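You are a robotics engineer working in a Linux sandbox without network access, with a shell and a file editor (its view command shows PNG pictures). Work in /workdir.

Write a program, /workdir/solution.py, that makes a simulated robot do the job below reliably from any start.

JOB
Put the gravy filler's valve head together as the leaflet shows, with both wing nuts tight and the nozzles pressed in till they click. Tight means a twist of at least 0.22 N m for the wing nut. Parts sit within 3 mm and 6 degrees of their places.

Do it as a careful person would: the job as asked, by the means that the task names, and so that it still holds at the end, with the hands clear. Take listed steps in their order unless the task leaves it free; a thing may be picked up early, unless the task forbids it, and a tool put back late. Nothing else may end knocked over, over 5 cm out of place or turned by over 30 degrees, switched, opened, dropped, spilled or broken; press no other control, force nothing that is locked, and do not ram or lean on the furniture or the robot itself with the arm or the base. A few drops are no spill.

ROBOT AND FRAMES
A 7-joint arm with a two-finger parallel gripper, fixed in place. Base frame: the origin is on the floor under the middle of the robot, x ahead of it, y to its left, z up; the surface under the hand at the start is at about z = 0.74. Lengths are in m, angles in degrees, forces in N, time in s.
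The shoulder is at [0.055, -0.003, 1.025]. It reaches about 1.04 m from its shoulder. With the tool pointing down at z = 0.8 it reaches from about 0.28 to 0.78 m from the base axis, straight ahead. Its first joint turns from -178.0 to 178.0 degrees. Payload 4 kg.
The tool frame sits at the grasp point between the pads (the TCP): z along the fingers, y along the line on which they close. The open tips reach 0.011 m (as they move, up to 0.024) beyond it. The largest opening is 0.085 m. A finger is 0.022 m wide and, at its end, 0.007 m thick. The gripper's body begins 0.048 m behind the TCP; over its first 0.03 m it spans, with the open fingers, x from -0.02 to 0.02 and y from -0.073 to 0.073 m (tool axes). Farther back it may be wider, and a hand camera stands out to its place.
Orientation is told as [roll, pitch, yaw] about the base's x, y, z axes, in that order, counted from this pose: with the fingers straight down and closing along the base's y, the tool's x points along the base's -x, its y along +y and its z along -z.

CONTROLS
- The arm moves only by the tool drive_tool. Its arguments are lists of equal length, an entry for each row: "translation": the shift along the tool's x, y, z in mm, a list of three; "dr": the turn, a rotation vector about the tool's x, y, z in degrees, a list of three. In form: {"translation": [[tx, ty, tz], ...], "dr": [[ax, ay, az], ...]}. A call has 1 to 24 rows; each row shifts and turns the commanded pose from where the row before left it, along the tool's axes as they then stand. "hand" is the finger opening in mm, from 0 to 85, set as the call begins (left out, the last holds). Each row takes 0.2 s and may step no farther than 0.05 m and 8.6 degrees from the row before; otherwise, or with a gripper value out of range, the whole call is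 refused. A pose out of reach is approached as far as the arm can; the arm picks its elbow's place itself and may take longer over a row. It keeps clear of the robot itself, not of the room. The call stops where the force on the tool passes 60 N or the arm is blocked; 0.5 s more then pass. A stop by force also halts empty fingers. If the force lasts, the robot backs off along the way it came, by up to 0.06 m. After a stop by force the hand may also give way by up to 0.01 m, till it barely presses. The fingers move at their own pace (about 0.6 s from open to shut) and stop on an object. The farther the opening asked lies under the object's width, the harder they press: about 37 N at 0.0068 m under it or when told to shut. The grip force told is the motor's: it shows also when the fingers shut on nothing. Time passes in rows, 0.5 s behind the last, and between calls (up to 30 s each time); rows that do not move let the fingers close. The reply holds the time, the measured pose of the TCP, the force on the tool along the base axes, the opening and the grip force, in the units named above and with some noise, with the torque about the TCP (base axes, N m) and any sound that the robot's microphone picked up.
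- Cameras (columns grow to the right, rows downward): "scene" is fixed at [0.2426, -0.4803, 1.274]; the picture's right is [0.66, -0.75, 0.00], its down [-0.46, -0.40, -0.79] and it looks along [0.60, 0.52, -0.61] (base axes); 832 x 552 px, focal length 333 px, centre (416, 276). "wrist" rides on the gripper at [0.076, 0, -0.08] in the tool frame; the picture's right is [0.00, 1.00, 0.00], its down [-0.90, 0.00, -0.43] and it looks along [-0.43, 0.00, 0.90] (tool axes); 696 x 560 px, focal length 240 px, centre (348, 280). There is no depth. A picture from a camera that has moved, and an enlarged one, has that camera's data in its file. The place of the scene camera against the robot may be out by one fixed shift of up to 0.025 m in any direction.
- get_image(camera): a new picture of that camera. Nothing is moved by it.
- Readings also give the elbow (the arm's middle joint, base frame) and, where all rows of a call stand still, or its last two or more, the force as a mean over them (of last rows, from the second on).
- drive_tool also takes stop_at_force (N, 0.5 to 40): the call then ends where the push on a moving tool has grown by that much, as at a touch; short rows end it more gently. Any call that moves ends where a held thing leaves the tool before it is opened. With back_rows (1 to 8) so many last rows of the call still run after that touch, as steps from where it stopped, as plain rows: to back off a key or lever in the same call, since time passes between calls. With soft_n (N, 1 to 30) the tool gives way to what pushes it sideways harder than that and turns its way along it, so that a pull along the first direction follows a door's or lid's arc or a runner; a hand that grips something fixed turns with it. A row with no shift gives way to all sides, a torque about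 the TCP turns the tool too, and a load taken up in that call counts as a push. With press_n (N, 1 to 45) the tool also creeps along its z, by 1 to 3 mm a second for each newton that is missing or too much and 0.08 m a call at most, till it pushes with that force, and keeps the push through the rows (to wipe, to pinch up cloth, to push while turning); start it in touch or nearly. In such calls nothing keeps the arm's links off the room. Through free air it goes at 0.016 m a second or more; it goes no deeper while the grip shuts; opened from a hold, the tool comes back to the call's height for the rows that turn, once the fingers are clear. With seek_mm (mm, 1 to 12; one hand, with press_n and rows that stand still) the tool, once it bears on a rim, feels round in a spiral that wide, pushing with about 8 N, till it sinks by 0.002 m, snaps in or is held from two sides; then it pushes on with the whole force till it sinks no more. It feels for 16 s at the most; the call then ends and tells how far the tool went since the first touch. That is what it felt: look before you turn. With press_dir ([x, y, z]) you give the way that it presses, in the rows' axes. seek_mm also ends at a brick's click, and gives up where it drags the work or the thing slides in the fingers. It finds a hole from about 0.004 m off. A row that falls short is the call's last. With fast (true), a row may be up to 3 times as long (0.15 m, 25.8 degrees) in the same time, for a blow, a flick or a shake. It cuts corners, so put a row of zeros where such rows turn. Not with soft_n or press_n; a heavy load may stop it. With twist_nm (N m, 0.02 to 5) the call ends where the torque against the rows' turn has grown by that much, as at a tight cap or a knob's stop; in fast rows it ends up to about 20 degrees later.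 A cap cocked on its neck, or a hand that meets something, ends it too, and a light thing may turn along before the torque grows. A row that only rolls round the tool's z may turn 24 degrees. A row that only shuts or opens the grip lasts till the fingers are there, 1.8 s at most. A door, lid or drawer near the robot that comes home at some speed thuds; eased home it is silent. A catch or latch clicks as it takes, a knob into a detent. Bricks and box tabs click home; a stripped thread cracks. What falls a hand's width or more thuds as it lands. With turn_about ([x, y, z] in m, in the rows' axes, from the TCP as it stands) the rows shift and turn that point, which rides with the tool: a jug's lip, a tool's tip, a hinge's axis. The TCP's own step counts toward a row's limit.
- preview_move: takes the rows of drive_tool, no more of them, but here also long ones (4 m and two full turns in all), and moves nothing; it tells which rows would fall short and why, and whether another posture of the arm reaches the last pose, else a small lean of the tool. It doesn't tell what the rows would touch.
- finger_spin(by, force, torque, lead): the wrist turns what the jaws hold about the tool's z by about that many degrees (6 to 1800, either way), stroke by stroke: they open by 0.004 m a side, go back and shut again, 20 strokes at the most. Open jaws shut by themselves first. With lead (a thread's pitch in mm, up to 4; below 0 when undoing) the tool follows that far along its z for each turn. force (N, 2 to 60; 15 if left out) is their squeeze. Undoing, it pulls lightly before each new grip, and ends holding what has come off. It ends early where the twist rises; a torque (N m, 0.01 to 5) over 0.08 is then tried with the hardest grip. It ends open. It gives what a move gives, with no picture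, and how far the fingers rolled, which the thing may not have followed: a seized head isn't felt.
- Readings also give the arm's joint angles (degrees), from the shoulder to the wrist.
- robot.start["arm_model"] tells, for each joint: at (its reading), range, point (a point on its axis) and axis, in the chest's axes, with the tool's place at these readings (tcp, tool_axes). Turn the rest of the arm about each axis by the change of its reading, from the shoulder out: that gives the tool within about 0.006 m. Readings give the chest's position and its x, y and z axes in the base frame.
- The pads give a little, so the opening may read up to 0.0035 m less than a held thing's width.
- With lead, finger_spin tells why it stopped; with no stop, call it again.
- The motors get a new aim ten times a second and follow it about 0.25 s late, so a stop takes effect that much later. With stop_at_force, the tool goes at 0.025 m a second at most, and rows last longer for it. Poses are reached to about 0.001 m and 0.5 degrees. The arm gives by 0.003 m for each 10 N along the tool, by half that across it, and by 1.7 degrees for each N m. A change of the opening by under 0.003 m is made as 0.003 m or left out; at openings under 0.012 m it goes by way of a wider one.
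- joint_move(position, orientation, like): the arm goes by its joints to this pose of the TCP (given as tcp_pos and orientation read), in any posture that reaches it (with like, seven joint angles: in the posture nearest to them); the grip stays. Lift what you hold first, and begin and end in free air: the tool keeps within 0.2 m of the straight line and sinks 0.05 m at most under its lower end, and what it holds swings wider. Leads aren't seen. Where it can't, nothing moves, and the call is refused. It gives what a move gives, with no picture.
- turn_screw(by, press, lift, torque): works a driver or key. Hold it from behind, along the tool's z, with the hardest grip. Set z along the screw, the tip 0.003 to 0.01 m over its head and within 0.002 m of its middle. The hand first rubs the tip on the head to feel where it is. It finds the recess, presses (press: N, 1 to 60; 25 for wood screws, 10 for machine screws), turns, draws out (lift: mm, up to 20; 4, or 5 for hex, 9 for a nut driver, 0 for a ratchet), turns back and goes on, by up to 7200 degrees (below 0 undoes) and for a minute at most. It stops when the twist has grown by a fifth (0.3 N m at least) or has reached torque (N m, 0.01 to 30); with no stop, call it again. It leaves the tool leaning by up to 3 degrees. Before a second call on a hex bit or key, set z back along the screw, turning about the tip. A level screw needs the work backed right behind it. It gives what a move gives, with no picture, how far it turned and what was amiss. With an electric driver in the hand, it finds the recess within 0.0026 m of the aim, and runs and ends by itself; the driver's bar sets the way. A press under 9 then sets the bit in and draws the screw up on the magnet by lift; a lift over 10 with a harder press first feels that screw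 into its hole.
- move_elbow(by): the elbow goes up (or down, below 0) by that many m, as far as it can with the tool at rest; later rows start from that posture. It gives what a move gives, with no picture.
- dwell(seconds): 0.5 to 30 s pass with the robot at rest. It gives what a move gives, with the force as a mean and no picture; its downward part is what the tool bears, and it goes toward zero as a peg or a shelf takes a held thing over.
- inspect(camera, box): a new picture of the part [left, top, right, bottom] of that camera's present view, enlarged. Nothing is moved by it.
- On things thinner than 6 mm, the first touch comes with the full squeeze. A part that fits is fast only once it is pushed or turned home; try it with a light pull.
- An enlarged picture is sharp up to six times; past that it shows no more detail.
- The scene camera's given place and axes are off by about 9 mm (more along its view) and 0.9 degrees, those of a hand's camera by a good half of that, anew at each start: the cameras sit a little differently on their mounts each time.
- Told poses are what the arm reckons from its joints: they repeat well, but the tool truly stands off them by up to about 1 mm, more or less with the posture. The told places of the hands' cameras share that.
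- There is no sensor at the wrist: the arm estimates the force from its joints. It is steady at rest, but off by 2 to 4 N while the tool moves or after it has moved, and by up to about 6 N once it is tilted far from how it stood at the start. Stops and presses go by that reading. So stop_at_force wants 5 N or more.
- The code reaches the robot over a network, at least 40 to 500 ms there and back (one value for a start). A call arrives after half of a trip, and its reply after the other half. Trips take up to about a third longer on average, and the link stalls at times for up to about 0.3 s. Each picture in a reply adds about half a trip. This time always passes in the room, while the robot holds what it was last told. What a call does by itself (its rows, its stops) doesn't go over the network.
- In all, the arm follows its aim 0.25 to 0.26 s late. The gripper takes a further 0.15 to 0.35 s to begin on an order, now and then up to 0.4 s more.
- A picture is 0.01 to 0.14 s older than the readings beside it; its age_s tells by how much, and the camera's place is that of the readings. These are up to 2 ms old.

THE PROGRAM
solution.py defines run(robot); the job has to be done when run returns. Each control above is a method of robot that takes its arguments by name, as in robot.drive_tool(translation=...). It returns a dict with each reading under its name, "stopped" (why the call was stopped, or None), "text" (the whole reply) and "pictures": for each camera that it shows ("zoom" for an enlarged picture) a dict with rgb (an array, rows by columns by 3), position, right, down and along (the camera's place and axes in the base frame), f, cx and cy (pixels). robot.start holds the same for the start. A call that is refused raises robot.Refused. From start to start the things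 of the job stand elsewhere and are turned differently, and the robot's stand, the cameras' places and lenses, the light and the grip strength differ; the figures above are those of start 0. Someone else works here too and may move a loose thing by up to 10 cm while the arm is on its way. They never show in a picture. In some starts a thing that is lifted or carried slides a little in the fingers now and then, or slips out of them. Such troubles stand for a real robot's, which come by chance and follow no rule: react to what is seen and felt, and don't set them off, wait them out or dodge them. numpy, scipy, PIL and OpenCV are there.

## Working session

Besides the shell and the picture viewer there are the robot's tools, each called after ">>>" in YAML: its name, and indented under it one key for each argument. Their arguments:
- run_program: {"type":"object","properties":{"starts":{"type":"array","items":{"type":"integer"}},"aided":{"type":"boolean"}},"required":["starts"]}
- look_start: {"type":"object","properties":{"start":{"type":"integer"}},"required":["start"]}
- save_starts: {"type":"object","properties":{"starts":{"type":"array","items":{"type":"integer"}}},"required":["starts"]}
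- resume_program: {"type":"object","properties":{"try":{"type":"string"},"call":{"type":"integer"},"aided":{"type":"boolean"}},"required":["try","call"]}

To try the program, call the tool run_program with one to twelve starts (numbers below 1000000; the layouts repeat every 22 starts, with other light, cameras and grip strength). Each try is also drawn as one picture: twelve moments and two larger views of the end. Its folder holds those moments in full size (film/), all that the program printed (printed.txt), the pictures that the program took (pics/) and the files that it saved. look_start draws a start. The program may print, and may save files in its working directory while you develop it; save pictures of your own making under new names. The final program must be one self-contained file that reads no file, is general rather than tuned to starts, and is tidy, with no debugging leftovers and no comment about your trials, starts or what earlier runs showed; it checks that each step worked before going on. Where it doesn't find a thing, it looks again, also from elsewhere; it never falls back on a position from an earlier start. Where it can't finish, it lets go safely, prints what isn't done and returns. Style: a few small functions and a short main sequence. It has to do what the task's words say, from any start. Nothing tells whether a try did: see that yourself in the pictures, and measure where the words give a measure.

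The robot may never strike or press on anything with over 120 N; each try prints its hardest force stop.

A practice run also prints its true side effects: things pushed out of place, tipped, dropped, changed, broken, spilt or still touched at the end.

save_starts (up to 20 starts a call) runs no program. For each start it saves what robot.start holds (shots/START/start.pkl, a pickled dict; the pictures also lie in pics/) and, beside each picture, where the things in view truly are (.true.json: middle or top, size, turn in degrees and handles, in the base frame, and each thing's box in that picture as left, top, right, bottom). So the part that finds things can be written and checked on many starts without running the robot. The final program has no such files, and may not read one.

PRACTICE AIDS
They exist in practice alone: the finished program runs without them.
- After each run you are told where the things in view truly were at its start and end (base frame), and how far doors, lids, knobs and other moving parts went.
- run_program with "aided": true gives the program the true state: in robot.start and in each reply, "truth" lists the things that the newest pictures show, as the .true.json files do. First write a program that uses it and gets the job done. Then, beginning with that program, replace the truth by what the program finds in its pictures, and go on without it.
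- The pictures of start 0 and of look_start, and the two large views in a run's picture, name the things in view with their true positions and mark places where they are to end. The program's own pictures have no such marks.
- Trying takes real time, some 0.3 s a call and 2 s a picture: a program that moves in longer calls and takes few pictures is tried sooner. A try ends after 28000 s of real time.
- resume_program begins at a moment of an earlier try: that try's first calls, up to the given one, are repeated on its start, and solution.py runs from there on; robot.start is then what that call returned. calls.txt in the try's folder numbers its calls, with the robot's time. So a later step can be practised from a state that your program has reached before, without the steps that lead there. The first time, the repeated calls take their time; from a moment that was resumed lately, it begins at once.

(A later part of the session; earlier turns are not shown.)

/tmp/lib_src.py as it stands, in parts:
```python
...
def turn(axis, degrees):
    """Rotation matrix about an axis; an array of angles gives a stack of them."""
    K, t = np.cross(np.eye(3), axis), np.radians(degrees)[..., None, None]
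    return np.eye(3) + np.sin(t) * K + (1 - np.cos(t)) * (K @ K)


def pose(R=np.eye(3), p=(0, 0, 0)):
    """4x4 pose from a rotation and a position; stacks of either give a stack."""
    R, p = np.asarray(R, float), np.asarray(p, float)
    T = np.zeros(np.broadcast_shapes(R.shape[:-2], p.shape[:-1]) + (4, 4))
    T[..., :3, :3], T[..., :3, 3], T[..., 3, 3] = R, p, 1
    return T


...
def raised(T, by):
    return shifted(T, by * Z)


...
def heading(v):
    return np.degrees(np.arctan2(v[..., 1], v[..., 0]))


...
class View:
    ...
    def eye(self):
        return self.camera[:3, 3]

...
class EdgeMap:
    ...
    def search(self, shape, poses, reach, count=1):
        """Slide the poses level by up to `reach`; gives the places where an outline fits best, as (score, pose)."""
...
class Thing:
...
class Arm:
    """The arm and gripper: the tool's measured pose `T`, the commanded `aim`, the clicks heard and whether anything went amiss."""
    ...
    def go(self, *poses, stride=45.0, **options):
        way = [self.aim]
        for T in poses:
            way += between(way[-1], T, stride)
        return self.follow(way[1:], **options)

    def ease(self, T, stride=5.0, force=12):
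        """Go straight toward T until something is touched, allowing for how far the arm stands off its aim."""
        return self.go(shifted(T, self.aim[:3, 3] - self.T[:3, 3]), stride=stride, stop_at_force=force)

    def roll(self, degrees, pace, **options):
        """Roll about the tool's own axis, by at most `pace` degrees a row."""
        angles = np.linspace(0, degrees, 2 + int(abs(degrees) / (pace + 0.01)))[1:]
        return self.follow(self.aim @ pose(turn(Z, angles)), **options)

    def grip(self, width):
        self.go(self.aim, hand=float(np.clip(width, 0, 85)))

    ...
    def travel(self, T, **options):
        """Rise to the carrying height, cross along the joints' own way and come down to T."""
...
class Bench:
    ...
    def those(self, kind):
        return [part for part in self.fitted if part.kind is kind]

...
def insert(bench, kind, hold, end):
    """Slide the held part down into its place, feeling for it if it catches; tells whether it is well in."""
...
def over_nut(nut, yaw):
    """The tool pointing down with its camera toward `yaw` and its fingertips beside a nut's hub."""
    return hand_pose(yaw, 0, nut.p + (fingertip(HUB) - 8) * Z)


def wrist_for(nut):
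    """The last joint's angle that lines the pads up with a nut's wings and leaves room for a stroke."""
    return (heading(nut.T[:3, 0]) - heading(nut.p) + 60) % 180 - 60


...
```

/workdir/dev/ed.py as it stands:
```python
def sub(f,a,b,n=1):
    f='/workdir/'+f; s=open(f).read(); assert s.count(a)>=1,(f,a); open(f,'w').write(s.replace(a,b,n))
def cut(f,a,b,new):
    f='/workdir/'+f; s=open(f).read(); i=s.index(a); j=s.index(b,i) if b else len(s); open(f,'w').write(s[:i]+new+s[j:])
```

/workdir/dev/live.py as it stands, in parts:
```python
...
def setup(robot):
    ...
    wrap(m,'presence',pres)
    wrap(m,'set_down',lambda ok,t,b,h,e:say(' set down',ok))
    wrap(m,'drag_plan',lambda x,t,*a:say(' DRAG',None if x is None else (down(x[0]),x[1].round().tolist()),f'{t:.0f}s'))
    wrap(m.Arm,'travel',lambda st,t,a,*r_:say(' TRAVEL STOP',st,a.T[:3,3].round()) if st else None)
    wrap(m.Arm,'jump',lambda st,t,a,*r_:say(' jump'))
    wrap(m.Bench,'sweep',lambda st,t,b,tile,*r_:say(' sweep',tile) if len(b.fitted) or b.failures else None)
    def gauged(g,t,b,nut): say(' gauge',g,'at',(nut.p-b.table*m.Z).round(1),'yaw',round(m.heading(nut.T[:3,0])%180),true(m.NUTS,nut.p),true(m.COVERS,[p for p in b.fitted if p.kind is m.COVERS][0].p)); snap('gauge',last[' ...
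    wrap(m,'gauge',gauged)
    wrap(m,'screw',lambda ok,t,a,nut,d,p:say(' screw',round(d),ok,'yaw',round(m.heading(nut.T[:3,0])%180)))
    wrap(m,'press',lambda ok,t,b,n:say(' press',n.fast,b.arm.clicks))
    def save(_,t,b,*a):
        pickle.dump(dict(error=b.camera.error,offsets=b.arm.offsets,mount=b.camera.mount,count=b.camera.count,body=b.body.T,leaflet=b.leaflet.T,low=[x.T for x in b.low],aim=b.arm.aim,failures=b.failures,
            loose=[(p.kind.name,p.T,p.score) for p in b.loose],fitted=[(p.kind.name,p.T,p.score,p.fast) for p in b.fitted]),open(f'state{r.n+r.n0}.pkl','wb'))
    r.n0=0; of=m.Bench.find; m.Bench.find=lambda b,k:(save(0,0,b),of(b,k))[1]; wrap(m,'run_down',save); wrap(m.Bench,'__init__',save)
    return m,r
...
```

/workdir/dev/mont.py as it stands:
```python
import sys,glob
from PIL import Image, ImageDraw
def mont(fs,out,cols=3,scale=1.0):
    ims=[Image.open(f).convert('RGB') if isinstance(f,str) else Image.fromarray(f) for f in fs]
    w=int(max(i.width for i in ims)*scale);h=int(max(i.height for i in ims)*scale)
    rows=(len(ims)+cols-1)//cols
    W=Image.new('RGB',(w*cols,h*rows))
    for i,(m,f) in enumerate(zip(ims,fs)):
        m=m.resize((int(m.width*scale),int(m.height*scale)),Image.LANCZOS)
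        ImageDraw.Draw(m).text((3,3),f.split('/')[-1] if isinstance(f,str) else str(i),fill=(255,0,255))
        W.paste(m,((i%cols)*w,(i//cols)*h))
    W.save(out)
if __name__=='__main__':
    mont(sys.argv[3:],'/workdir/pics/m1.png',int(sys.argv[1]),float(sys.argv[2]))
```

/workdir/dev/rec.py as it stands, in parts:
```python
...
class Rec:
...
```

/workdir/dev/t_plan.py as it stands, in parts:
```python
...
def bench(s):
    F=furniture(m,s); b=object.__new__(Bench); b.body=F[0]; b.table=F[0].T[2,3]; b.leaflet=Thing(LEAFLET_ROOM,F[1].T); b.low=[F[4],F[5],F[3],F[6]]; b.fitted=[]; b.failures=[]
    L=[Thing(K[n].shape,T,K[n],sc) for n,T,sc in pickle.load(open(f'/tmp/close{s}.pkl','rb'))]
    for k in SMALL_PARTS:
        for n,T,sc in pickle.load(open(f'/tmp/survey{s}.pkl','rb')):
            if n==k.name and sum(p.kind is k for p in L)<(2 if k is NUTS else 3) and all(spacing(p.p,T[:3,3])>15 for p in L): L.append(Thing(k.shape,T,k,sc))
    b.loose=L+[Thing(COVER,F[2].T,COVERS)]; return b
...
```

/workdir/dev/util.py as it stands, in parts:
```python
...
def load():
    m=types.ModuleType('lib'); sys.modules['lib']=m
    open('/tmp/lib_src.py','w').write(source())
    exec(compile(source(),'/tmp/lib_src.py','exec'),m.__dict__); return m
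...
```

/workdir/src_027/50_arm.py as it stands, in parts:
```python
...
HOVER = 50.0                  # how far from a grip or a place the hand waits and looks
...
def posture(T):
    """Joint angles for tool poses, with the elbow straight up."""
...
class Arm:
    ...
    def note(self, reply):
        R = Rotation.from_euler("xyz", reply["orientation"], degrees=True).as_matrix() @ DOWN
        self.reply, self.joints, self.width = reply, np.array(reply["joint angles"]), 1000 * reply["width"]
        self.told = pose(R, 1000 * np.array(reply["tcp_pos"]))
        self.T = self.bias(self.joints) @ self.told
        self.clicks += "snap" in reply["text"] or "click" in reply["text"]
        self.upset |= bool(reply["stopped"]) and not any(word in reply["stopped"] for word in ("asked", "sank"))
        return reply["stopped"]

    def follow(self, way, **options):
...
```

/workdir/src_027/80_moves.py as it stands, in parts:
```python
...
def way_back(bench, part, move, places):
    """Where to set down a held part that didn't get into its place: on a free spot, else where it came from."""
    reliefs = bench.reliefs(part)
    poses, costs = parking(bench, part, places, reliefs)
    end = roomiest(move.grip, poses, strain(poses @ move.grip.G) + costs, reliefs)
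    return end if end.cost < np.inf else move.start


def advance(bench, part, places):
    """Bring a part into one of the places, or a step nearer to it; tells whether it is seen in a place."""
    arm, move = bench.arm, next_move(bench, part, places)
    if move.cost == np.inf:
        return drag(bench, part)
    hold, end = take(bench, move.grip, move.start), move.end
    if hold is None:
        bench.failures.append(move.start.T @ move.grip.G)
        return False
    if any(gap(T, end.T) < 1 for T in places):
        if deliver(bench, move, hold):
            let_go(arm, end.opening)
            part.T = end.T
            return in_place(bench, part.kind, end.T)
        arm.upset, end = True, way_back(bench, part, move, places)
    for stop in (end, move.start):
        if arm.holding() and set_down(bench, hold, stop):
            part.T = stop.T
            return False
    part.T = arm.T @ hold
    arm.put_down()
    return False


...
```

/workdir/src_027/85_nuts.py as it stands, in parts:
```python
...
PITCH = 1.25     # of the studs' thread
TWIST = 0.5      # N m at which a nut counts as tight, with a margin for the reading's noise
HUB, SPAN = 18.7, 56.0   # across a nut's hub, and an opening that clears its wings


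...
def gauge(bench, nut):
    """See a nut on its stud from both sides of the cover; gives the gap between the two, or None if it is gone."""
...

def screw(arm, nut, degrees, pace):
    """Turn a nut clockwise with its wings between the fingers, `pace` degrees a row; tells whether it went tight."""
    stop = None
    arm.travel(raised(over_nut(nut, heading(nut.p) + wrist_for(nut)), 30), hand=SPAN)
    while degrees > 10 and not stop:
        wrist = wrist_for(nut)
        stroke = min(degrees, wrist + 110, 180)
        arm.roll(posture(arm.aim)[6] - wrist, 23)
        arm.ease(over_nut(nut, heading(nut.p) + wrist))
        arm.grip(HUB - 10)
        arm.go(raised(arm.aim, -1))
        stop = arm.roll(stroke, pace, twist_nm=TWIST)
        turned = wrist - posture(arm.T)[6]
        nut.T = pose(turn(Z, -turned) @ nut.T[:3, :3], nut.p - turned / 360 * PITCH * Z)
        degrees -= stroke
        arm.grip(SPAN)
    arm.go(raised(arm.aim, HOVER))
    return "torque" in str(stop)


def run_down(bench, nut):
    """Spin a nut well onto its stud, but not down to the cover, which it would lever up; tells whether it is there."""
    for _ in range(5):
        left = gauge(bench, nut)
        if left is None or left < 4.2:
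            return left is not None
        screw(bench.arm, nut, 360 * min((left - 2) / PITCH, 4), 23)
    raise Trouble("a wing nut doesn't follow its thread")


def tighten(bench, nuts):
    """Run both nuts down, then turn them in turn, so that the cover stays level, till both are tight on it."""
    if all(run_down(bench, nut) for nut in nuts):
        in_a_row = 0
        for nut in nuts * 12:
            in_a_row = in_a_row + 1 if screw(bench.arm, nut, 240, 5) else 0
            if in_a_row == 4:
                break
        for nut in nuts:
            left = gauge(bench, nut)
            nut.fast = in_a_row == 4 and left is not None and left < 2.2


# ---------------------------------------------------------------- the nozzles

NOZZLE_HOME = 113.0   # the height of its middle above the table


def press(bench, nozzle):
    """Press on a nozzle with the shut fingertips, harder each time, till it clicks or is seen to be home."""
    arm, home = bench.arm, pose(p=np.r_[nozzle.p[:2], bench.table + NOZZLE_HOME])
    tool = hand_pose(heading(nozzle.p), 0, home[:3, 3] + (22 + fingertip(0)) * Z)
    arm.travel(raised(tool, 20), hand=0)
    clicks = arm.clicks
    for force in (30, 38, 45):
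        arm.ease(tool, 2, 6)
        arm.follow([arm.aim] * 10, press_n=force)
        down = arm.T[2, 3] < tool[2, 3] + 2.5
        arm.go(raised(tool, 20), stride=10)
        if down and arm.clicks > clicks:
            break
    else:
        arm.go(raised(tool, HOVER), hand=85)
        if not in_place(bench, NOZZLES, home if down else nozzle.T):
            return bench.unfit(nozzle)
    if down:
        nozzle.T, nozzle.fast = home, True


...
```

```bash
cd /workdir && python3 - <<'E'
import glob,re,numpy as np
for d in sorted(glob.glob('runs/027_start*'))+sorted(glob.glob('runs/025_start*')):
    T=open(d+'/trace.txt').read().split('\n'); out=[]; pos=[]
    for i,t in enumerate(T):
        if 'twist_nm' in t:
            g=lambda t,k:np.array(eval(re.search(r' '+k+r'(\[.*?\])',t).group(1)))
            n=int(re.search(r"'translation': (\d+)",t).group(1)); p=g(t,'p')[:2]
            k=next((j for j,q in enumerate(pos) if np.linalg.norm(q-p)<20),None)
            if k is None: pos.append(p); k=len(pos)-1
            dy=(g(T[i-1],'o')[2]-g(t,'o')[2])%360
            if dy>350: dy-=360
            cont='twist_nm' in T[i-1]
            if 'stopped' in t: out.append(f"{'AB'[k]}{'+' if cont else ''}{dy:.0f}({g(T[i-1],'M')[2]:.2f}>{g(t,'M')[2]:.2f})")
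            elif out: out.append(f"{'ab'[k]}{dy:.0f}")
    print(d[5:],' '.join(out))
E
grep -n "" runs/028_start100/calls.txt | sed -n 840,925p | awk '{printf "%s %s %s; ", $1,$2,substr($4,1,2)}'
```

```text
027_start84 A83(0.40>0.42) b77 B7(0.20>0.14) A3(0.46>0.34) B6(0.15>0.20)
027_start86 A35(-0.02>0.10) B70(0.14>0.14) A37(0.11>0.17) B15(0.32>0.28)
027_start87 A87(0.20>0.22) b65 B31(-0.08>-0.04) A2(0.39>0.39) B12(0.17>0.48)
027_start88 A115(-0.04>0.06) B42(-0.10>-0.12) A24(0.21>0.05) B12(0.10>0.02)
027_start90 A78(0.06>0.03) b74 B21(0.05>-0.01) A2(0.26>0.14) B2(0.02>0.07)
027_start93 A77(0.10>0.13) b64 B26(0.07>0.09) A4(0.30>0.00) B10(0.27>0.36)
027_start94 
027_start95 A77(0.10>0.26) b68 B13(0.10>0.28) A4(0.31>0.17) B30(0.29>0.18)
027_start96 A82(0.11>0.25) b75 B4(0.03>0.11) A4(0.27>0.13) B8(0.09>0.17)
027_start97 A21(-0.05>0.12) b68 B18(0.07>0.07) A4(0.05>-0.03) B24(0.19>0.18)
027_start98 A46(0.22>0.44) B94(0.14>0.16) A2(0.71>0.29) B4(0.16>0.33)
027_start99 A79(0.22>0.08) B88(0.21>0.24) A1(0.61>0.30) B14(0.30>0.32)
025_start61 A62(-0.02>0.14) b76 B47(0.27>0.31) A3(0.43>0.06) B35(0.65>0.51)
025_start62 A102(0.09>0.05) B75(0.16>0.08) A3(0.38>0.18) B10(0.11>0.16)
025_start63 A71(0.09>0.29) B53(-0.03>0.04) A8(0.51>0.41) B15(0.09>0.15)
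025_start65 
025_start67 A74(0.34>0.32) B100(0.37>0.34) A2(0.64>0.65) B2(0.53>0.22)
025_start69 A38(0.16>0.08) B103(0.20>0.10) A2(0.24>0.28) B8(0.15>0.14)
025_start70 A63(0.13>0.44) B72(0.19>0.40) A8(0.34>0.11) B25(0.25>0.23)
025_start78 A62(-0.10>0.14) b119 b59 B6(0.16>0.11) A55(0.03>0.15) B8(0.05>0.22)
025_start79 A74(-0.08>0.01) B71(-0.24>0.00) A3(0.40>0.08) B12(-0.03>-0.10)
025_start80 A88(0.03>0.16) B81(0.02>0.00) A2(0.34>0.28) B9(0.17>0.27)
025_start81 A22(-0.04>0.21) B18(-0.07>-0.03) A16(0.36>0.53) b91 B5(0.21>0.01)
025_start82 A21(0.18>0.29) B71(0.21>0.28) A2(0.41>0.38) B17(0.45>0.36)
840:840 1700.0 dr; 841:841 1700.9 dr; 842:842 1702.9 dr; 843:843 1704.6 dr; 844:844 1705.5 dr; 845:845 1710.2 dr; 846:846 1711.7 dr; 847:847 1715.5 dr; 848:848 1716.4 dr; 849:849 1718.0 dr; 850:850 1719.0 dr; 851:851 1723.5 dr; 852:852 1725.0 dr; 853:853 1726.0 dr; 854:854 1728.5 dr; 855:855 1729.4 dr; 856:856 1730.3 dr; 857:857 1732.2 dr; 858:858 1733.7 dr; 859:859 1734.6 dr; 860:860 1740.2 dr; 861:861 1741.7 dr; 862:862 1742.9 dr; 863:863 1748.0 dr; 864:864 1748.9 dr; 865:865 1749.8 dr; 866:866 1751.9 dr; 867:867 1753.6 dr; 868:868 1754.5 dr; 869:869 1755.8 dr; 870:870 1757.1 dr; 871:871 1758.2 dr; 872:872 1760.7 dr; 873:873 1765.2 jo; 874:874 1766.2 dr; 875:875 1767.0 dr; 876:876 1769.1 dr; 877:877 1770.8 dr; 878:878 1771.7 dr; 879:879 1774.0 dr; 880:880 1775.3 dr; 881:881 1776.4 dr; 882:882 1781.9 dr; 883:883 1784.0 dr; 884:884 1784.9 dr; 885:885 1786.4 dw; 886:886 1786.6 in; 887:887 1792.2 dr; 888:888 1794.3 dr; 889:889 1795.2 dr; 890:890 1796.7 dw; 891:891 1797.0 in; 892:892 1802.8 dr; 893:893 1803.7 dr; 894:894 1804.6 dr; 895:895 1806.1 dw; 896:896 1806.3 in; 897:897 1811.9 dr; 898:898 1814.0 dr; 899:899 1814.9 dr; 900:900 1816.4 dw; 901:901 1816.6 in; 902:902 1819.5 dr; 903:903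 1821.0 dw; 904:904 1821.2 in; 905:905 1823.0 dr; 906:906 1824.5 dw; 907:907 1824.7 in; 908:908 1833.9 dr; 909:909 1835.3 dr; 910:910 1836.8 dw; 911:911 1837.0 in; 912:912 1839.4 dr; 913:913 1841.1 dr; 914:914 1843.0 dr; 915:915 1845.7 dr; 916:916 1850.7 dr; 917:917 1851.6 dr; 918:918 1853.1 dw; 919:919 1853.3 in; 920:920 1855.8 dr; 921:921 1858.3 dr; 922:922 1875.6 dr; 923:923 1876.5 dr; 924:924 1878.4 dr; 925:925 1879.9 dr; 
```

```bash
cd /workdir && cat > dev/twist.py <<'E'
import sys; sys.path.insert(0,'/workdir/dev')
import numpy as np
from util import load
from rec import Rec
NUTS=[((94,-550,853.3),-156),((306,-550,853.3),-3)]
def run(robot):
    m=load(); r=Rec(robot); m.Arm.bias=lambda s,j:np.eye(4); arm=m.Arm(r); F=open('log.txt','w')
    def say(*a,end='\n'): F.write(' '.join(map(str,a))+end); F.flush()
    def truth(p):
        T=r.get_image(camera='wrist')['truth']
        return min((t for t in T if 'nut' in t['name']),key=lambda t:np.linalg.norm(1000*np.array(t['centre'])-p))['yaw']
    def at(p,yaw):
        nut=m.Thing(m.NUT,m.pose(m.turn(m.Z,yaw),p)); w=m.wrist_for(nut); T=m.over_nut(nut,m.heading(nut.p)+w)
        arm.travel(m.raised(T,30),hand=m.SPAN); arm.ease(T); arm.grip(m.HUB-10)
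    def step(d,**k):
        stop=arm.roll(d,5,**k); lag=(m.heading(arm.T[:3,0])-m.heading(arm.aim[:3,0])+180)%360-180
        heard=[l for l in arm.reply['text'].split('\n') if 'heard' in l]
        say(f"{m.heading(arm.T[:3,0]):.0f}/{lag:.1f}/{arm.reply['wrist_torque'][2]}/w{arm.width:.1f}",*heard,'STOP' if stop else '',end=' '); return lag,heard
    def leave(): arm.grip(m.SPAN); arm.go(m.raised(arm.aim,40))
    p=NUTS[0][0]; yaw=NUTS[0][1]
    at(p,yaw); say('B')
    for tw in (0.5,0.7,0.9):
        say('\ntwist',tw); step(-8); step(100,twist_nm=tw); say('true',truth(p)); step(-8)
        for d in (4,2,2,2,2,2): step(d)
        say('true',truth(p))
    leave()
    p,yaw=NUTS[1]; at(p,yaw); say('\nA'); step(10); step(10)
    for i in range(45):
        lag,heard=step(3)
        if heard or arm.width>30: break
        if i%8==7: say('true',truth(p))
    say('true',truth(p)); leave()
E
cp dev/twist.py solution.py
```

```text
(no output)
```

>>> resume_program:
  try: "028_start100"
  call: 1021
  aided: true

```text
start 100: the program ran to its end; ended at 2179 s after 67 calls; force stops 0; side effects: none; picture: runs/032_start100/film.png
truly, at the start (base frame, m): valve seat middle [0.347, -0.615, 0.751], turned -37.0 degrees; valve seat middle [0.383, -0.548, 0.755], turned 87.0 degrees; valve seat middle [0.585, -0.473, 0.751], turned 165.0 degrees; poppet middle [0.31, -0.739, 0.759], turned 12.0 degrees; poppet middle [0.24, -0.504, 0.759], turned 121.0 degrees; poppet middle [0.331, -0.79, 0.759], turned 62.0 degrees; spring middle [0.346, -0.658, 0.753], turned -83.0 degrees; spring middle [0.25, -0.626, 0.753], turned 150.0 degrees; spring middle [0.407, -0.593, 0.753], turned 54.0 degrees; sight tube middle [-0.267, -0.549, 0.76],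 turned 86.0 degrees; sight tube middle [0.124, -0.457, 0.765], turned 153.0 degrees; sight tube middle [-0.071, -0.686, 0.783], turned -88.0 degrees; head cover middle [0.2, -0.675, 0.758], turned -180.0 degrees; wing nut middle [-0.047, -0.769, 0.749], turned -113.0 degrees; wing nut middle [-0.112, -0.762, 0.752], turned 46.0 degrees; nozzle middle [0.194, -0.392, 0.752], turned 65.0 degrees
truly, at the end (base frame, m): valve seat middle [0.2, -0.55, 0.781], turned 83.0 degrees; valve seat middle [0.144, -0.55, 0.781], turned -116.0 degrees; valve seat middle [0.256, -0.55, 0.781], turned -29.0 degrees; sight tube middle [0.144, -0.55, 0.804], turned -170.0 degrees; sight tube middle [0.2, -0.55, 0.804], turned -28.0 degrees; sight tube middle [0.256, -0.55, 0.804], turned -43.0 degrees; head cover middle [0.2, -0.549, 0.835], turned -180.0 degrees; wing nut middle [0.306, -0.55, 0.853], turned -22.0 degrees; wing nut middle [0.094, -0.55, 0.853], turned 131.0 degrees; nozzle middle [0.255, -0.549, 0.853], turned 172.0 degrees; nozzle middle [0.2, -0.549, 0.853], turned 150.0 degrees; nozzle middle [0.144, -0.549, 0.853], turned 31.0 degrees; cover rest middle [0.2, -0.675, 0.746], turned -180.0 degrees; drying board middle [0.533, -0.647, 0.749], turned -176.0 degrees; leaflet middle [0.188, -0.926, 0.873], turned 179.0 degrees; drying board middle [-0.1, -0.63, 0.749], turned -180.0 degrees
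```

```bash
cd /workdir; cat $(ls -d runs/03*_start100 | tail -1)/log.txt
```

```text
B

twist 0.5
32/0.1/0.05/w18.9  -20/-0.1/0.2/w17.8 STOP true -171.0
-12/-0.4/-0.1/w17.5  -16/0.4/0.19/w17.5  -17/0.6/0.22/w17.8  -19/0.5/0.17/w17.8  -21/0.8/0.41/w18.5  -23/1.1/0.5/w18.5  -25/0.8/0.41/w18.5  true -175.0

twist 0.7
-18/-0.2/0.04/w17.5  -66/0.1/0.33/w18.9 STOP true 144.0
-59/-0.5/0.03/w17.5  -63/-0.0/0.34/w17.8  -64/0.2/0.32/w17.8  -66/0.5/0.33/w18.5  -68/1.1/0.61/w18.9  -69/1.2/0.63/w19.2  -71/1.3/0.69/w19.2  true 141.0

twist 0.9
-65/-0.4/0.13/w17.8  -77/-0.0/0.13/w18.5 STOP true 133.0
-69/-0.4/-0.12/w17.5  -72/0.5/0.3/w17.5  -74/0.5/0.31/w17.8  -76/0.6/0.37/w17.8  -78/0.8/0.38/w18.5  -79/1.5/0.78/w18.9  -81/1.8/0.95/w19.2  true 131.0

A
-13/-0.1/-0.09/w18.9  -23/-0.1/-0.09/w17.5  -26/0.3/0.01/w17.5  -29/0.4/0.2/w17.8  -32/0.4/0.22/w18.5  -34/1.1/0.5/w18.9  -36/1.9/1.07/w19.6  -39/2.2/1.29/w21.3  -41/2.5/1.38/w22.7  -44/2.8/1.58/w24.5  true -4.0
-47/0.0/1.79/w25.2  -50/0.2/1.78/w25.9  -53/0.3/1.84/w26.2  -56/0.3/1.79/w28.0  -59/0.3/2.02/w28.3  -62/0.5/2.23/w28.7  -64/0.8/2.22/w29.0  -67/0.9/2.15/w29.7  true -20.0
-70/1.1/2.32/w30.4  true -22.0
```

```bash
cd /workdir && python3 - <<'E'
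s=open('dev/twist.py').read()
s=s[:s.index("    p=NUTS[0][0]; yaw=NUTS[0][1]")]+'''    p,yaw=NUTS[0]; at(p,yaw); say('B')
    for tw in (0.8,1.1,1.4):
        say('\\ntwist',tw); step(-8); step(100,twist_nm=tw); step(-8)
        for d in (6,3,3,3,3): step(d)
        say('true',truth(p))
    leave()
    p,yaw=NUTS[1]; at(p,yaw); say('\\nA'); step(10); step(10)
    for i in range(12):
        lag,heard=step(5)
        if heard or arm.width>30: break
        if i%4==3: say('true',truth(p))
    say('true',truth(p)); leave()
'''
open('dev/twist.py','w').write(s)
E
cp dev/twist.py solution.py
```

```text
(no output)
```

>>> resume_program:
  try: "028_start100"
  call: 1021
  aided: true

```text
start 100: the program ran to its end; ended at 2176 s after 51 calls; force stops 0; side effects: none; picture: runs/033_start100/film.png
truly, at the start (base frame, m): valve seat middle [0.347, -0.615, 0.751], turned -37.0 degrees; valve seat middle [0.383, -0.548, 0.755], turned 87.0 degrees; valve seat middle [0.585, -0.473, 0.751], turned 165.0 degrees; poppet middle [0.31, -0.739, 0.759], turned 12.0 degrees; poppet middle [0.24, -0.504, 0.759], turned 121.0 degrees; poppet middle [0.331, -0.79, 0.759], turned 62.0 degrees; spring middle [0.346, -0.658, 0.753], turned -83.0 degrees; spring middle [0.25, -0.626, 0.753], turned 150.0 degrees; spring middle [0.407, -0.593, 0.753], turned 54.0 degrees; sight tube middle [-0.267, -0.549, 0.76], turned 86.0 degrees; sight tube middle [0.124, -0.457, 0.765], turned 153.0 degrees; sight tube middle [-0.071, -0.686, 0.783], turned -88.0 degrees; head cover middle [0.2, -0.675, 0.758], turned -180.0 degrees; wing nut middle [-0.047, -0.769, 0.749], turned -113.0 degrees; wing nut middle [-0.112, -0.762, 0.752], turned 46.0 degrees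; nozzle middle [0.194, -0.392, 0.752], turned 65.0 degrees
truly, at the end (base frame, m): valve seat middle [0.2, -0.55, 0.781], turned 83.0 degrees; valve seat middle [0.144, -0.55, 0.781], turned -116.0 degrees; valve seat middle [0.256, -0.55, 0.781], turned -29.0 degrees; sight tube middle [0.144, -0.55, 0.804], turned -170.0 degrees; sight tube middle [0.2, -0.55, 0.804], turned -28.0 degrees; sight tube middle [0.256, -0.55, 0.804], turned -43.0 degrees; head cover middle [0.2, -0.549, 0.835], turned -180.0 degrees; wing nut middle [0.306, -0.55, 0.853], turned -7.0 degrees; wing nut middle [0.094, -0.55, 0.853], turned 77.0 degrees; nozzle middle [0.256, -0.549, 0.853], turned 172.0 degrees; nozzle middle [0.2, -0.549, 0.853], turned 150.0 degrees; nozzle middle [0.144, -0.549, 0.853], turned 31.0 degrees; cover rest middle [0.2, -0.675, 0.746], turned -180.0 degrees; drying board middle [0.533, -0.647, 0.749], turned -176.0 degrees; leaflet middle [0.188, -0.926, 0.873], turned 179.0 degrees; drying board middle [-0.1, -0.63, 0.749], turned -180.0 degrees
```

```bash
cd /workdir; cat $(ls -d runs/03*_start100 | tail -1)/log.txt
```

```text
B

twist 0.8
32/-0.1/0.09/w18.9  -66/1.6/0.7/w19.2  -60/0.2/0.0/w17.8  -65/1.1/0.58/w18.5  -67/1.9/0.93/w18.9  -70/1.8/0.95/w19.2  -73/2.0/1.07/w19.2  -76/2.1/0.94/w19.2  true 136.0

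twist 1.1
-70/-0.0/0.19/w17.8  -93/0.1/0.36/w17.8 STOP -86/-0.7/-0.09/w17.5  -91/0.1/0.19/w17.8  -94/0.3/0.4/w18.5  -96/1.2/0.77/w18.9  -98/1.8/1.21/w19.6  -101/1.8/1.29/w19.6  true 112.0

twist 1.4
-95/-0.2/0.18/w17.8  -135/0.1/0.75/w20.3 STOP -128/-1.3/-0.01/w17.8  -133/-0.0/0.8/w19.2  -135/0.9/1.17/w19.9  -138/0.8/1.29/w21.7  -141/1.4/1.45/w23.1  -144/1.6/1.52/w24.1  true 77.0

A
-13/-0.1/0.01/w18.9  -23/-0.1/0.04/w17.5  -28/0.5/0.24/w17.5  -32/0.7/0.45/w18.5  -36/1.9/1.25/w19.9  -41/2.3/1.29/w22.4  true -3.0
-45/3.1/1.63/w25.2  -50/3.4/1.79/w28.3  -54/3.6/2.02/w30.4  true -6.0
```

```bash
cd /workdir && python3 - <<'E'
import glob,re,numpy as np
g=lambda t,k:np.array(eval(re.search(r' '+k+r'(\[.*?\])',t).group(1)))
fast,slow,stop=[],[],[]
for d in sorted(glob.glob('runs/02[57]_start*')):
    T=open(d+'/trace.txt').read().split('\n'); seen=False
    for i,t in enumerate(T):
        if 'twist_nm' in t and "'hand': 56" in T[i+1]:
            x=g(t,'M')[2]-g(T[i+1],'M')[2]
            (stop if 'stopped' in t else slow if seen else fast).append(x); seen|='stopped' in t
for n,L in (('before any stop',fast),('after a stop',slow),('stopped',stop)): print(n,len(L),np.round([np.mean(L),np.std(L),np.min(L),np.max(L)],2))
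E
```

```text
before any stop 648 [ 0.02  0.07 -0.21  0.37]
after a stop 10 [0.36 0.14 0.08 0.61]
stopped 88 [ 0.11  0.1  -0.07  0.66]
```

```bash
cd /workdir && cat dev/ed.py && python3 - <<'E'
exec(open('/workdir/dev/ed.py').read())
import inspect
E
```

```text
def sub(f,a,b,n=1):
    f='/workdir/'+f; s=open(f).read(); assert s.count(a)>=1,(f,a); open(f,'w').write(s.replace(a,b,n))
def cut(f,a,b,new):
    f='/workdir/'+f; s=open(f).read(); i=s.index(a); j=s.index(b,i) if b else len(s); open(f,'w').write(s[:i]+new+s[j:])
```

```bash
cd /workdir && python3 - <<'E'
exec(open('/workdir/dev/ed.py').read())
sub('src/50_arm.py','''        self.upset |= bool(reply["stopped"]) and not any(word in reply["stopped"] for word in ("asked", "sank"))
        return reply["stopped"]
''','''        if reply["stopped"] and not any(word in reply["stopped"] for word in ("asked", "sank")):
            self.mishap(reply["stopped"].split(";")[0])
        return reply["stopped"]

    def mishap(self, what):
        print(f"Mishap at {self.reply['time_s']:.0f} s: {what}.")
        self.upset = True
''')
sub('src/80_moves.py','''        arm.upset, end = True, way_back(bench, part, move, places)
''','''        arm.mishap(f"the {part.kind.name} didn't get into its place")
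        end = way_back(bench, part, move, places)
''')
sub('src/85_nuts.py','''TWIST = 0.5      # N m at which a nut counts as tight, with a margin for the reading's noise
HUB, SPAN = 18.7, 56.0   # across a nut's hub, and an opening that clears its wings
''','''TIGHT = 0.45     # N m that a nut has to stand: twice what is asked, as a margin for the reading's noise
TWIST = 0.75     # N m at which a stroke ends, by the rougher reading of the moving arm
PLAY = 20.0      # degrees that the pads slide round a nut's hub before they bear on its wings
HUB, SPAN = 18.7, 56.0   # across the hub, and an opening that clears the wings
''')
cut('src/85_nuts.py','def screw(','def run_down(','''def stroke(arm, nut, degrees, pace):
    """Grip a nut, turn it clockwise and let go; gives the twist that it stood, read at rest against the open hand."""
    wrist = wrist_for(nut)
    arm.roll(posture(arm.aim)[6] - wrist, 23)
    arm.ease(over_nut(nut, heading(nut.p) + wrist))
    arm.grip(HUB - 10)
    arm.go(raised(arm.aim, -1))
    stop = arm.roll(degrees, pace, twist_nm=TWIST)
    turned = wrist - posture(arm.T)[6] - PLAY * bool(stop)
    nut.T = pose(turn(Z, -turned) @ nut.T[:3, :3], nut.p - turned / 360 * PITCH * Z)
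    if stop:
        arm.roll(6, 2)   # a stop eases the twist, so it is taken up again
    loaded = arm.reply["wrist_torque"][2]
    arm.grip(SPAN)
    return loaded - arm.reply["wrist_torque"][2]


def screw(arm, nut, degrees, pace):
    """Turn a nut this far, `pace` degrees a row, or till it is tight; gives the twist that it stood last."""
    twist = 0.0
    arm.travel(raised(over_nut(nut, heading(nut.p) + wrist_for(nut)), 30), hand=SPAN)
    while degrees > 10 and twist < TIGHT:
        share = min(degrees, wrist_for(nut) + 110, 180)
        twist, degrees = stroke(arm, nut, share, pace), degrees - share
    arm.go(raised(arm.aim, HOVER))
    return twist


''')
cut('src/85_nuts.py','def tighten(','''

# ---------------------------------------------------------------- the nozzles''','''def tighten(bench, nuts):
    """Run both nuts down, then turn them in turn, so that the cover stays level, till each is tight twice running."""
    if all(run_down(bench, nut) for nut in nuts):
        twists = [0.0] * 4
        for nut in nuts * 12:
            if min(twists[-4:]) < TIGHT:
                twists.append(screw(bench.arm, nut, 240, 5))
        print(f"The wing nuts stand twists of {twists[-2]:.2f} and {twists[-1]:.2f} N m.")
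        for nut in nuts:
            left = gauge(bench, nut)
            nut.fast = min(twists[-4:]) >= TIGHT and left is not None and left < 2.2
''')
sub('src/85_nuts.py','''            press(bench, nozzle)
''','''            press(bench, nozzle)
    print(f"Clicks heard from the nozzles: {bench.arm.clicks}.")
''')
sub('dev/live.py','''say(' screw',round(d),ok,''','''say(' screw',round(d),round(float(ok),2),''')
E
sed -n 1,95p src/85_nuts.py; cat > dev/full2.py <<'E'
"full run with logs, then an independent slow measurement of each nut's twist"
import sys; sys.path.insert(0,'/workdir/dev')
import numpy as np
from live import setup
def run(robot):
    m,r=setup(robot); B=[]; oa=m.assemble
    m.assemble=lambda b:(B.append(b),oa(b))[1]
    m.run(r); b=B[0]; arm=b.arm
    for nut in b.those(m.NUTS):
        if not nut.fast: continue
        w=m.wrist_for(nut); T=m.over_nut(nut,m.heading(nut.p)+w)
        arm.travel(m.raised(T,70),hand=36); arm.ease(T); arm.grip(m.HUB-10); arm.roll(12,5); out=[]
        for i in range(14):
            arm.roll(3,3); out.append(arm.reply['wrist_torque'][2])
            if out[-1]-out[0]>1.2: break
        arm.grip(36); z=arm.reply['wrist_torque'][2]; m.say('PROBE',np.array(out)-z); arm.go(m.raised(arm.aim,70))
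E
cp dev/full2.py solution.py
```

```text
# ---------------------------------------------------------------- the wing nuts

PITCH = 1.25     # of the studs' thread
TIGHT = 0.45     # N m that a nut has to stand: twice what is asked, as a margin for the reading's noise
TWIST = 0.75     # N m at which a stroke ends, by the rougher reading of the moving arm
PLAY = 20.0      # degrees that the pads slide round a nut's hub before they bear on its wings
HUB, SPAN = 18.7, 56.0   # across the hub, and an opening that clears the wings


def over_nut(nut, yaw):
    """The tool pointing down with its camera toward `yaw` and its fingertips beside a nut's hub."""
    return hand_pose(yaw, 0, nut.p + (fingertip(HUB) - 8) * Z)


def wrist_for(nut):
    """The last joint's angle that lines the pads up with a nut's wings and leaves room for a stroke."""
    return (heading(nut.T[:3, 0]) - heading(nut.p) + 60) % 180 - 60


def gauge(bench, nut):
    """See a nut on its stud from both sides of the cover; gives the gap between the two, or None if it is gone."""
    views = []
    for side in (-90, 90):
        bench.arm.travel(raised(over_nut(nut, heading(bench.body.T[:3, 1]) + side), HOVER + 6), hand=85)
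        views.append(bench.camera.shoot(nut.p, 2.5))
    fits = [refine(views, NUT, matches(views[0], NUT, spun(pose(p=nut.p + up * Z), 6, 180), 4, 0.7)[0][1],
                   (2, 1.3, 0.9, 0.6, 0.6), (0.1, 0.1, 0.01, 1e3, 1e3, 1)) for up in (-3, 0, 3, 6)]
    score, T = max(((likeness(views, NUTS, T), T) for T in fits), key=first)
    if score < 0.3:
        return bench.unfit(nut)
    nut.T = T
    hide(views, [nut])
    cover = refine(views, COVER, bench.those(COVERS)[0].T, (2, 1.3, 0.9, 0.6), (1, 1, 0.01, 1e7, 1e7, 1e5))
    return nut.p[2] - cover[2, 3] - 18.5


def stroke(arm, nut, degrees, pace):
    """Grip a nut, turn it clockwise and let go; gives the twist that it stood, read at rest against the open hand."""
    wrist = wrist_for(nut)
    arm.roll(posture(arm.aim)[6] - wrist, 23)
    arm.ease(over_nut(nut, heading(nut.p) + wrist))
    arm.grip(HUB - 10)
    arm.go(raised(arm.aim, -1))
    stop = arm.roll(degrees, pace, twist_nm=TWIST)
    turned = wrist - posture(arm.T)[6] - PLAY * bool(stop)
    nut.T = pose(turn(Z, -turned) @ nut.T[:3, :3], nut.p - turned / 360 * PITCH * Z)
    if stop:
        arm.roll(6, 2)   # a stop eases the twist, so it is taken up again
    loaded = arm.reply["wrist_torque"][2]
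    arm.grip(SPAN)
    return loaded - arm.reply["wrist_torque"][2]


def screw(arm, nut, degrees, pace):
    """Turn a nut this far, `pace` degrees a row, or till it is tight; gives the twist that it stood last."""
    twist = 0.0
    arm.travel(raised(over_nut(nut, heading(nut.p) + wrist_for(nut)), 30), hand=SPAN)
    while degrees > 10 and twist < TIGHT:
        share = min(degrees, wrist_for(nut) + 110, 180)
        twist, degrees = stroke(arm, nut, share, pace), degrees - share
    arm.go(raised(arm.aim, HOVER))
    return twist


def run_down(bench, nut):
    """Spin a nut well onto its stud, but not down to the cover, which it would lever up; tells whether it is there."""
    for _ in range(5):
        left = gauge(bench, nut)
        if left is None or left < 4.2:
            return left is not None
        screw(bench.arm, nut, 360 * min((left - 2) / PITCH, 4), 23)
    raise Trouble("a wing nut doesn't follow its thread")


def tighten(bench, nuts):
    """Run both nuts down, then turn them in turn, so that the cover stays level, till each is tight twice running."""
    if all(run_down(bench, nut) for nut in nuts):
        twists = [0.0] * 4
        for nut in nuts * 12:
            if min(twists[-4:]) < TIGHT:
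                twists.append(screw(bench.arm, nut, 240, 5))
        print(f"The wing nuts stand twists of {twists[-2]:.2f} and {twists[-1]:.2f} N m.")
        for nut in nuts:
            left = gauge(bench, nut)
            nut.fast = min(twists[-4:]) >= TIGHT and left is not None and left < 2.2


# ---------------------------------------------------------------- the nozzles

NOZZLE_HOME = 113.0   # the height of its middle above the table


def press(bench, nozzle):
```

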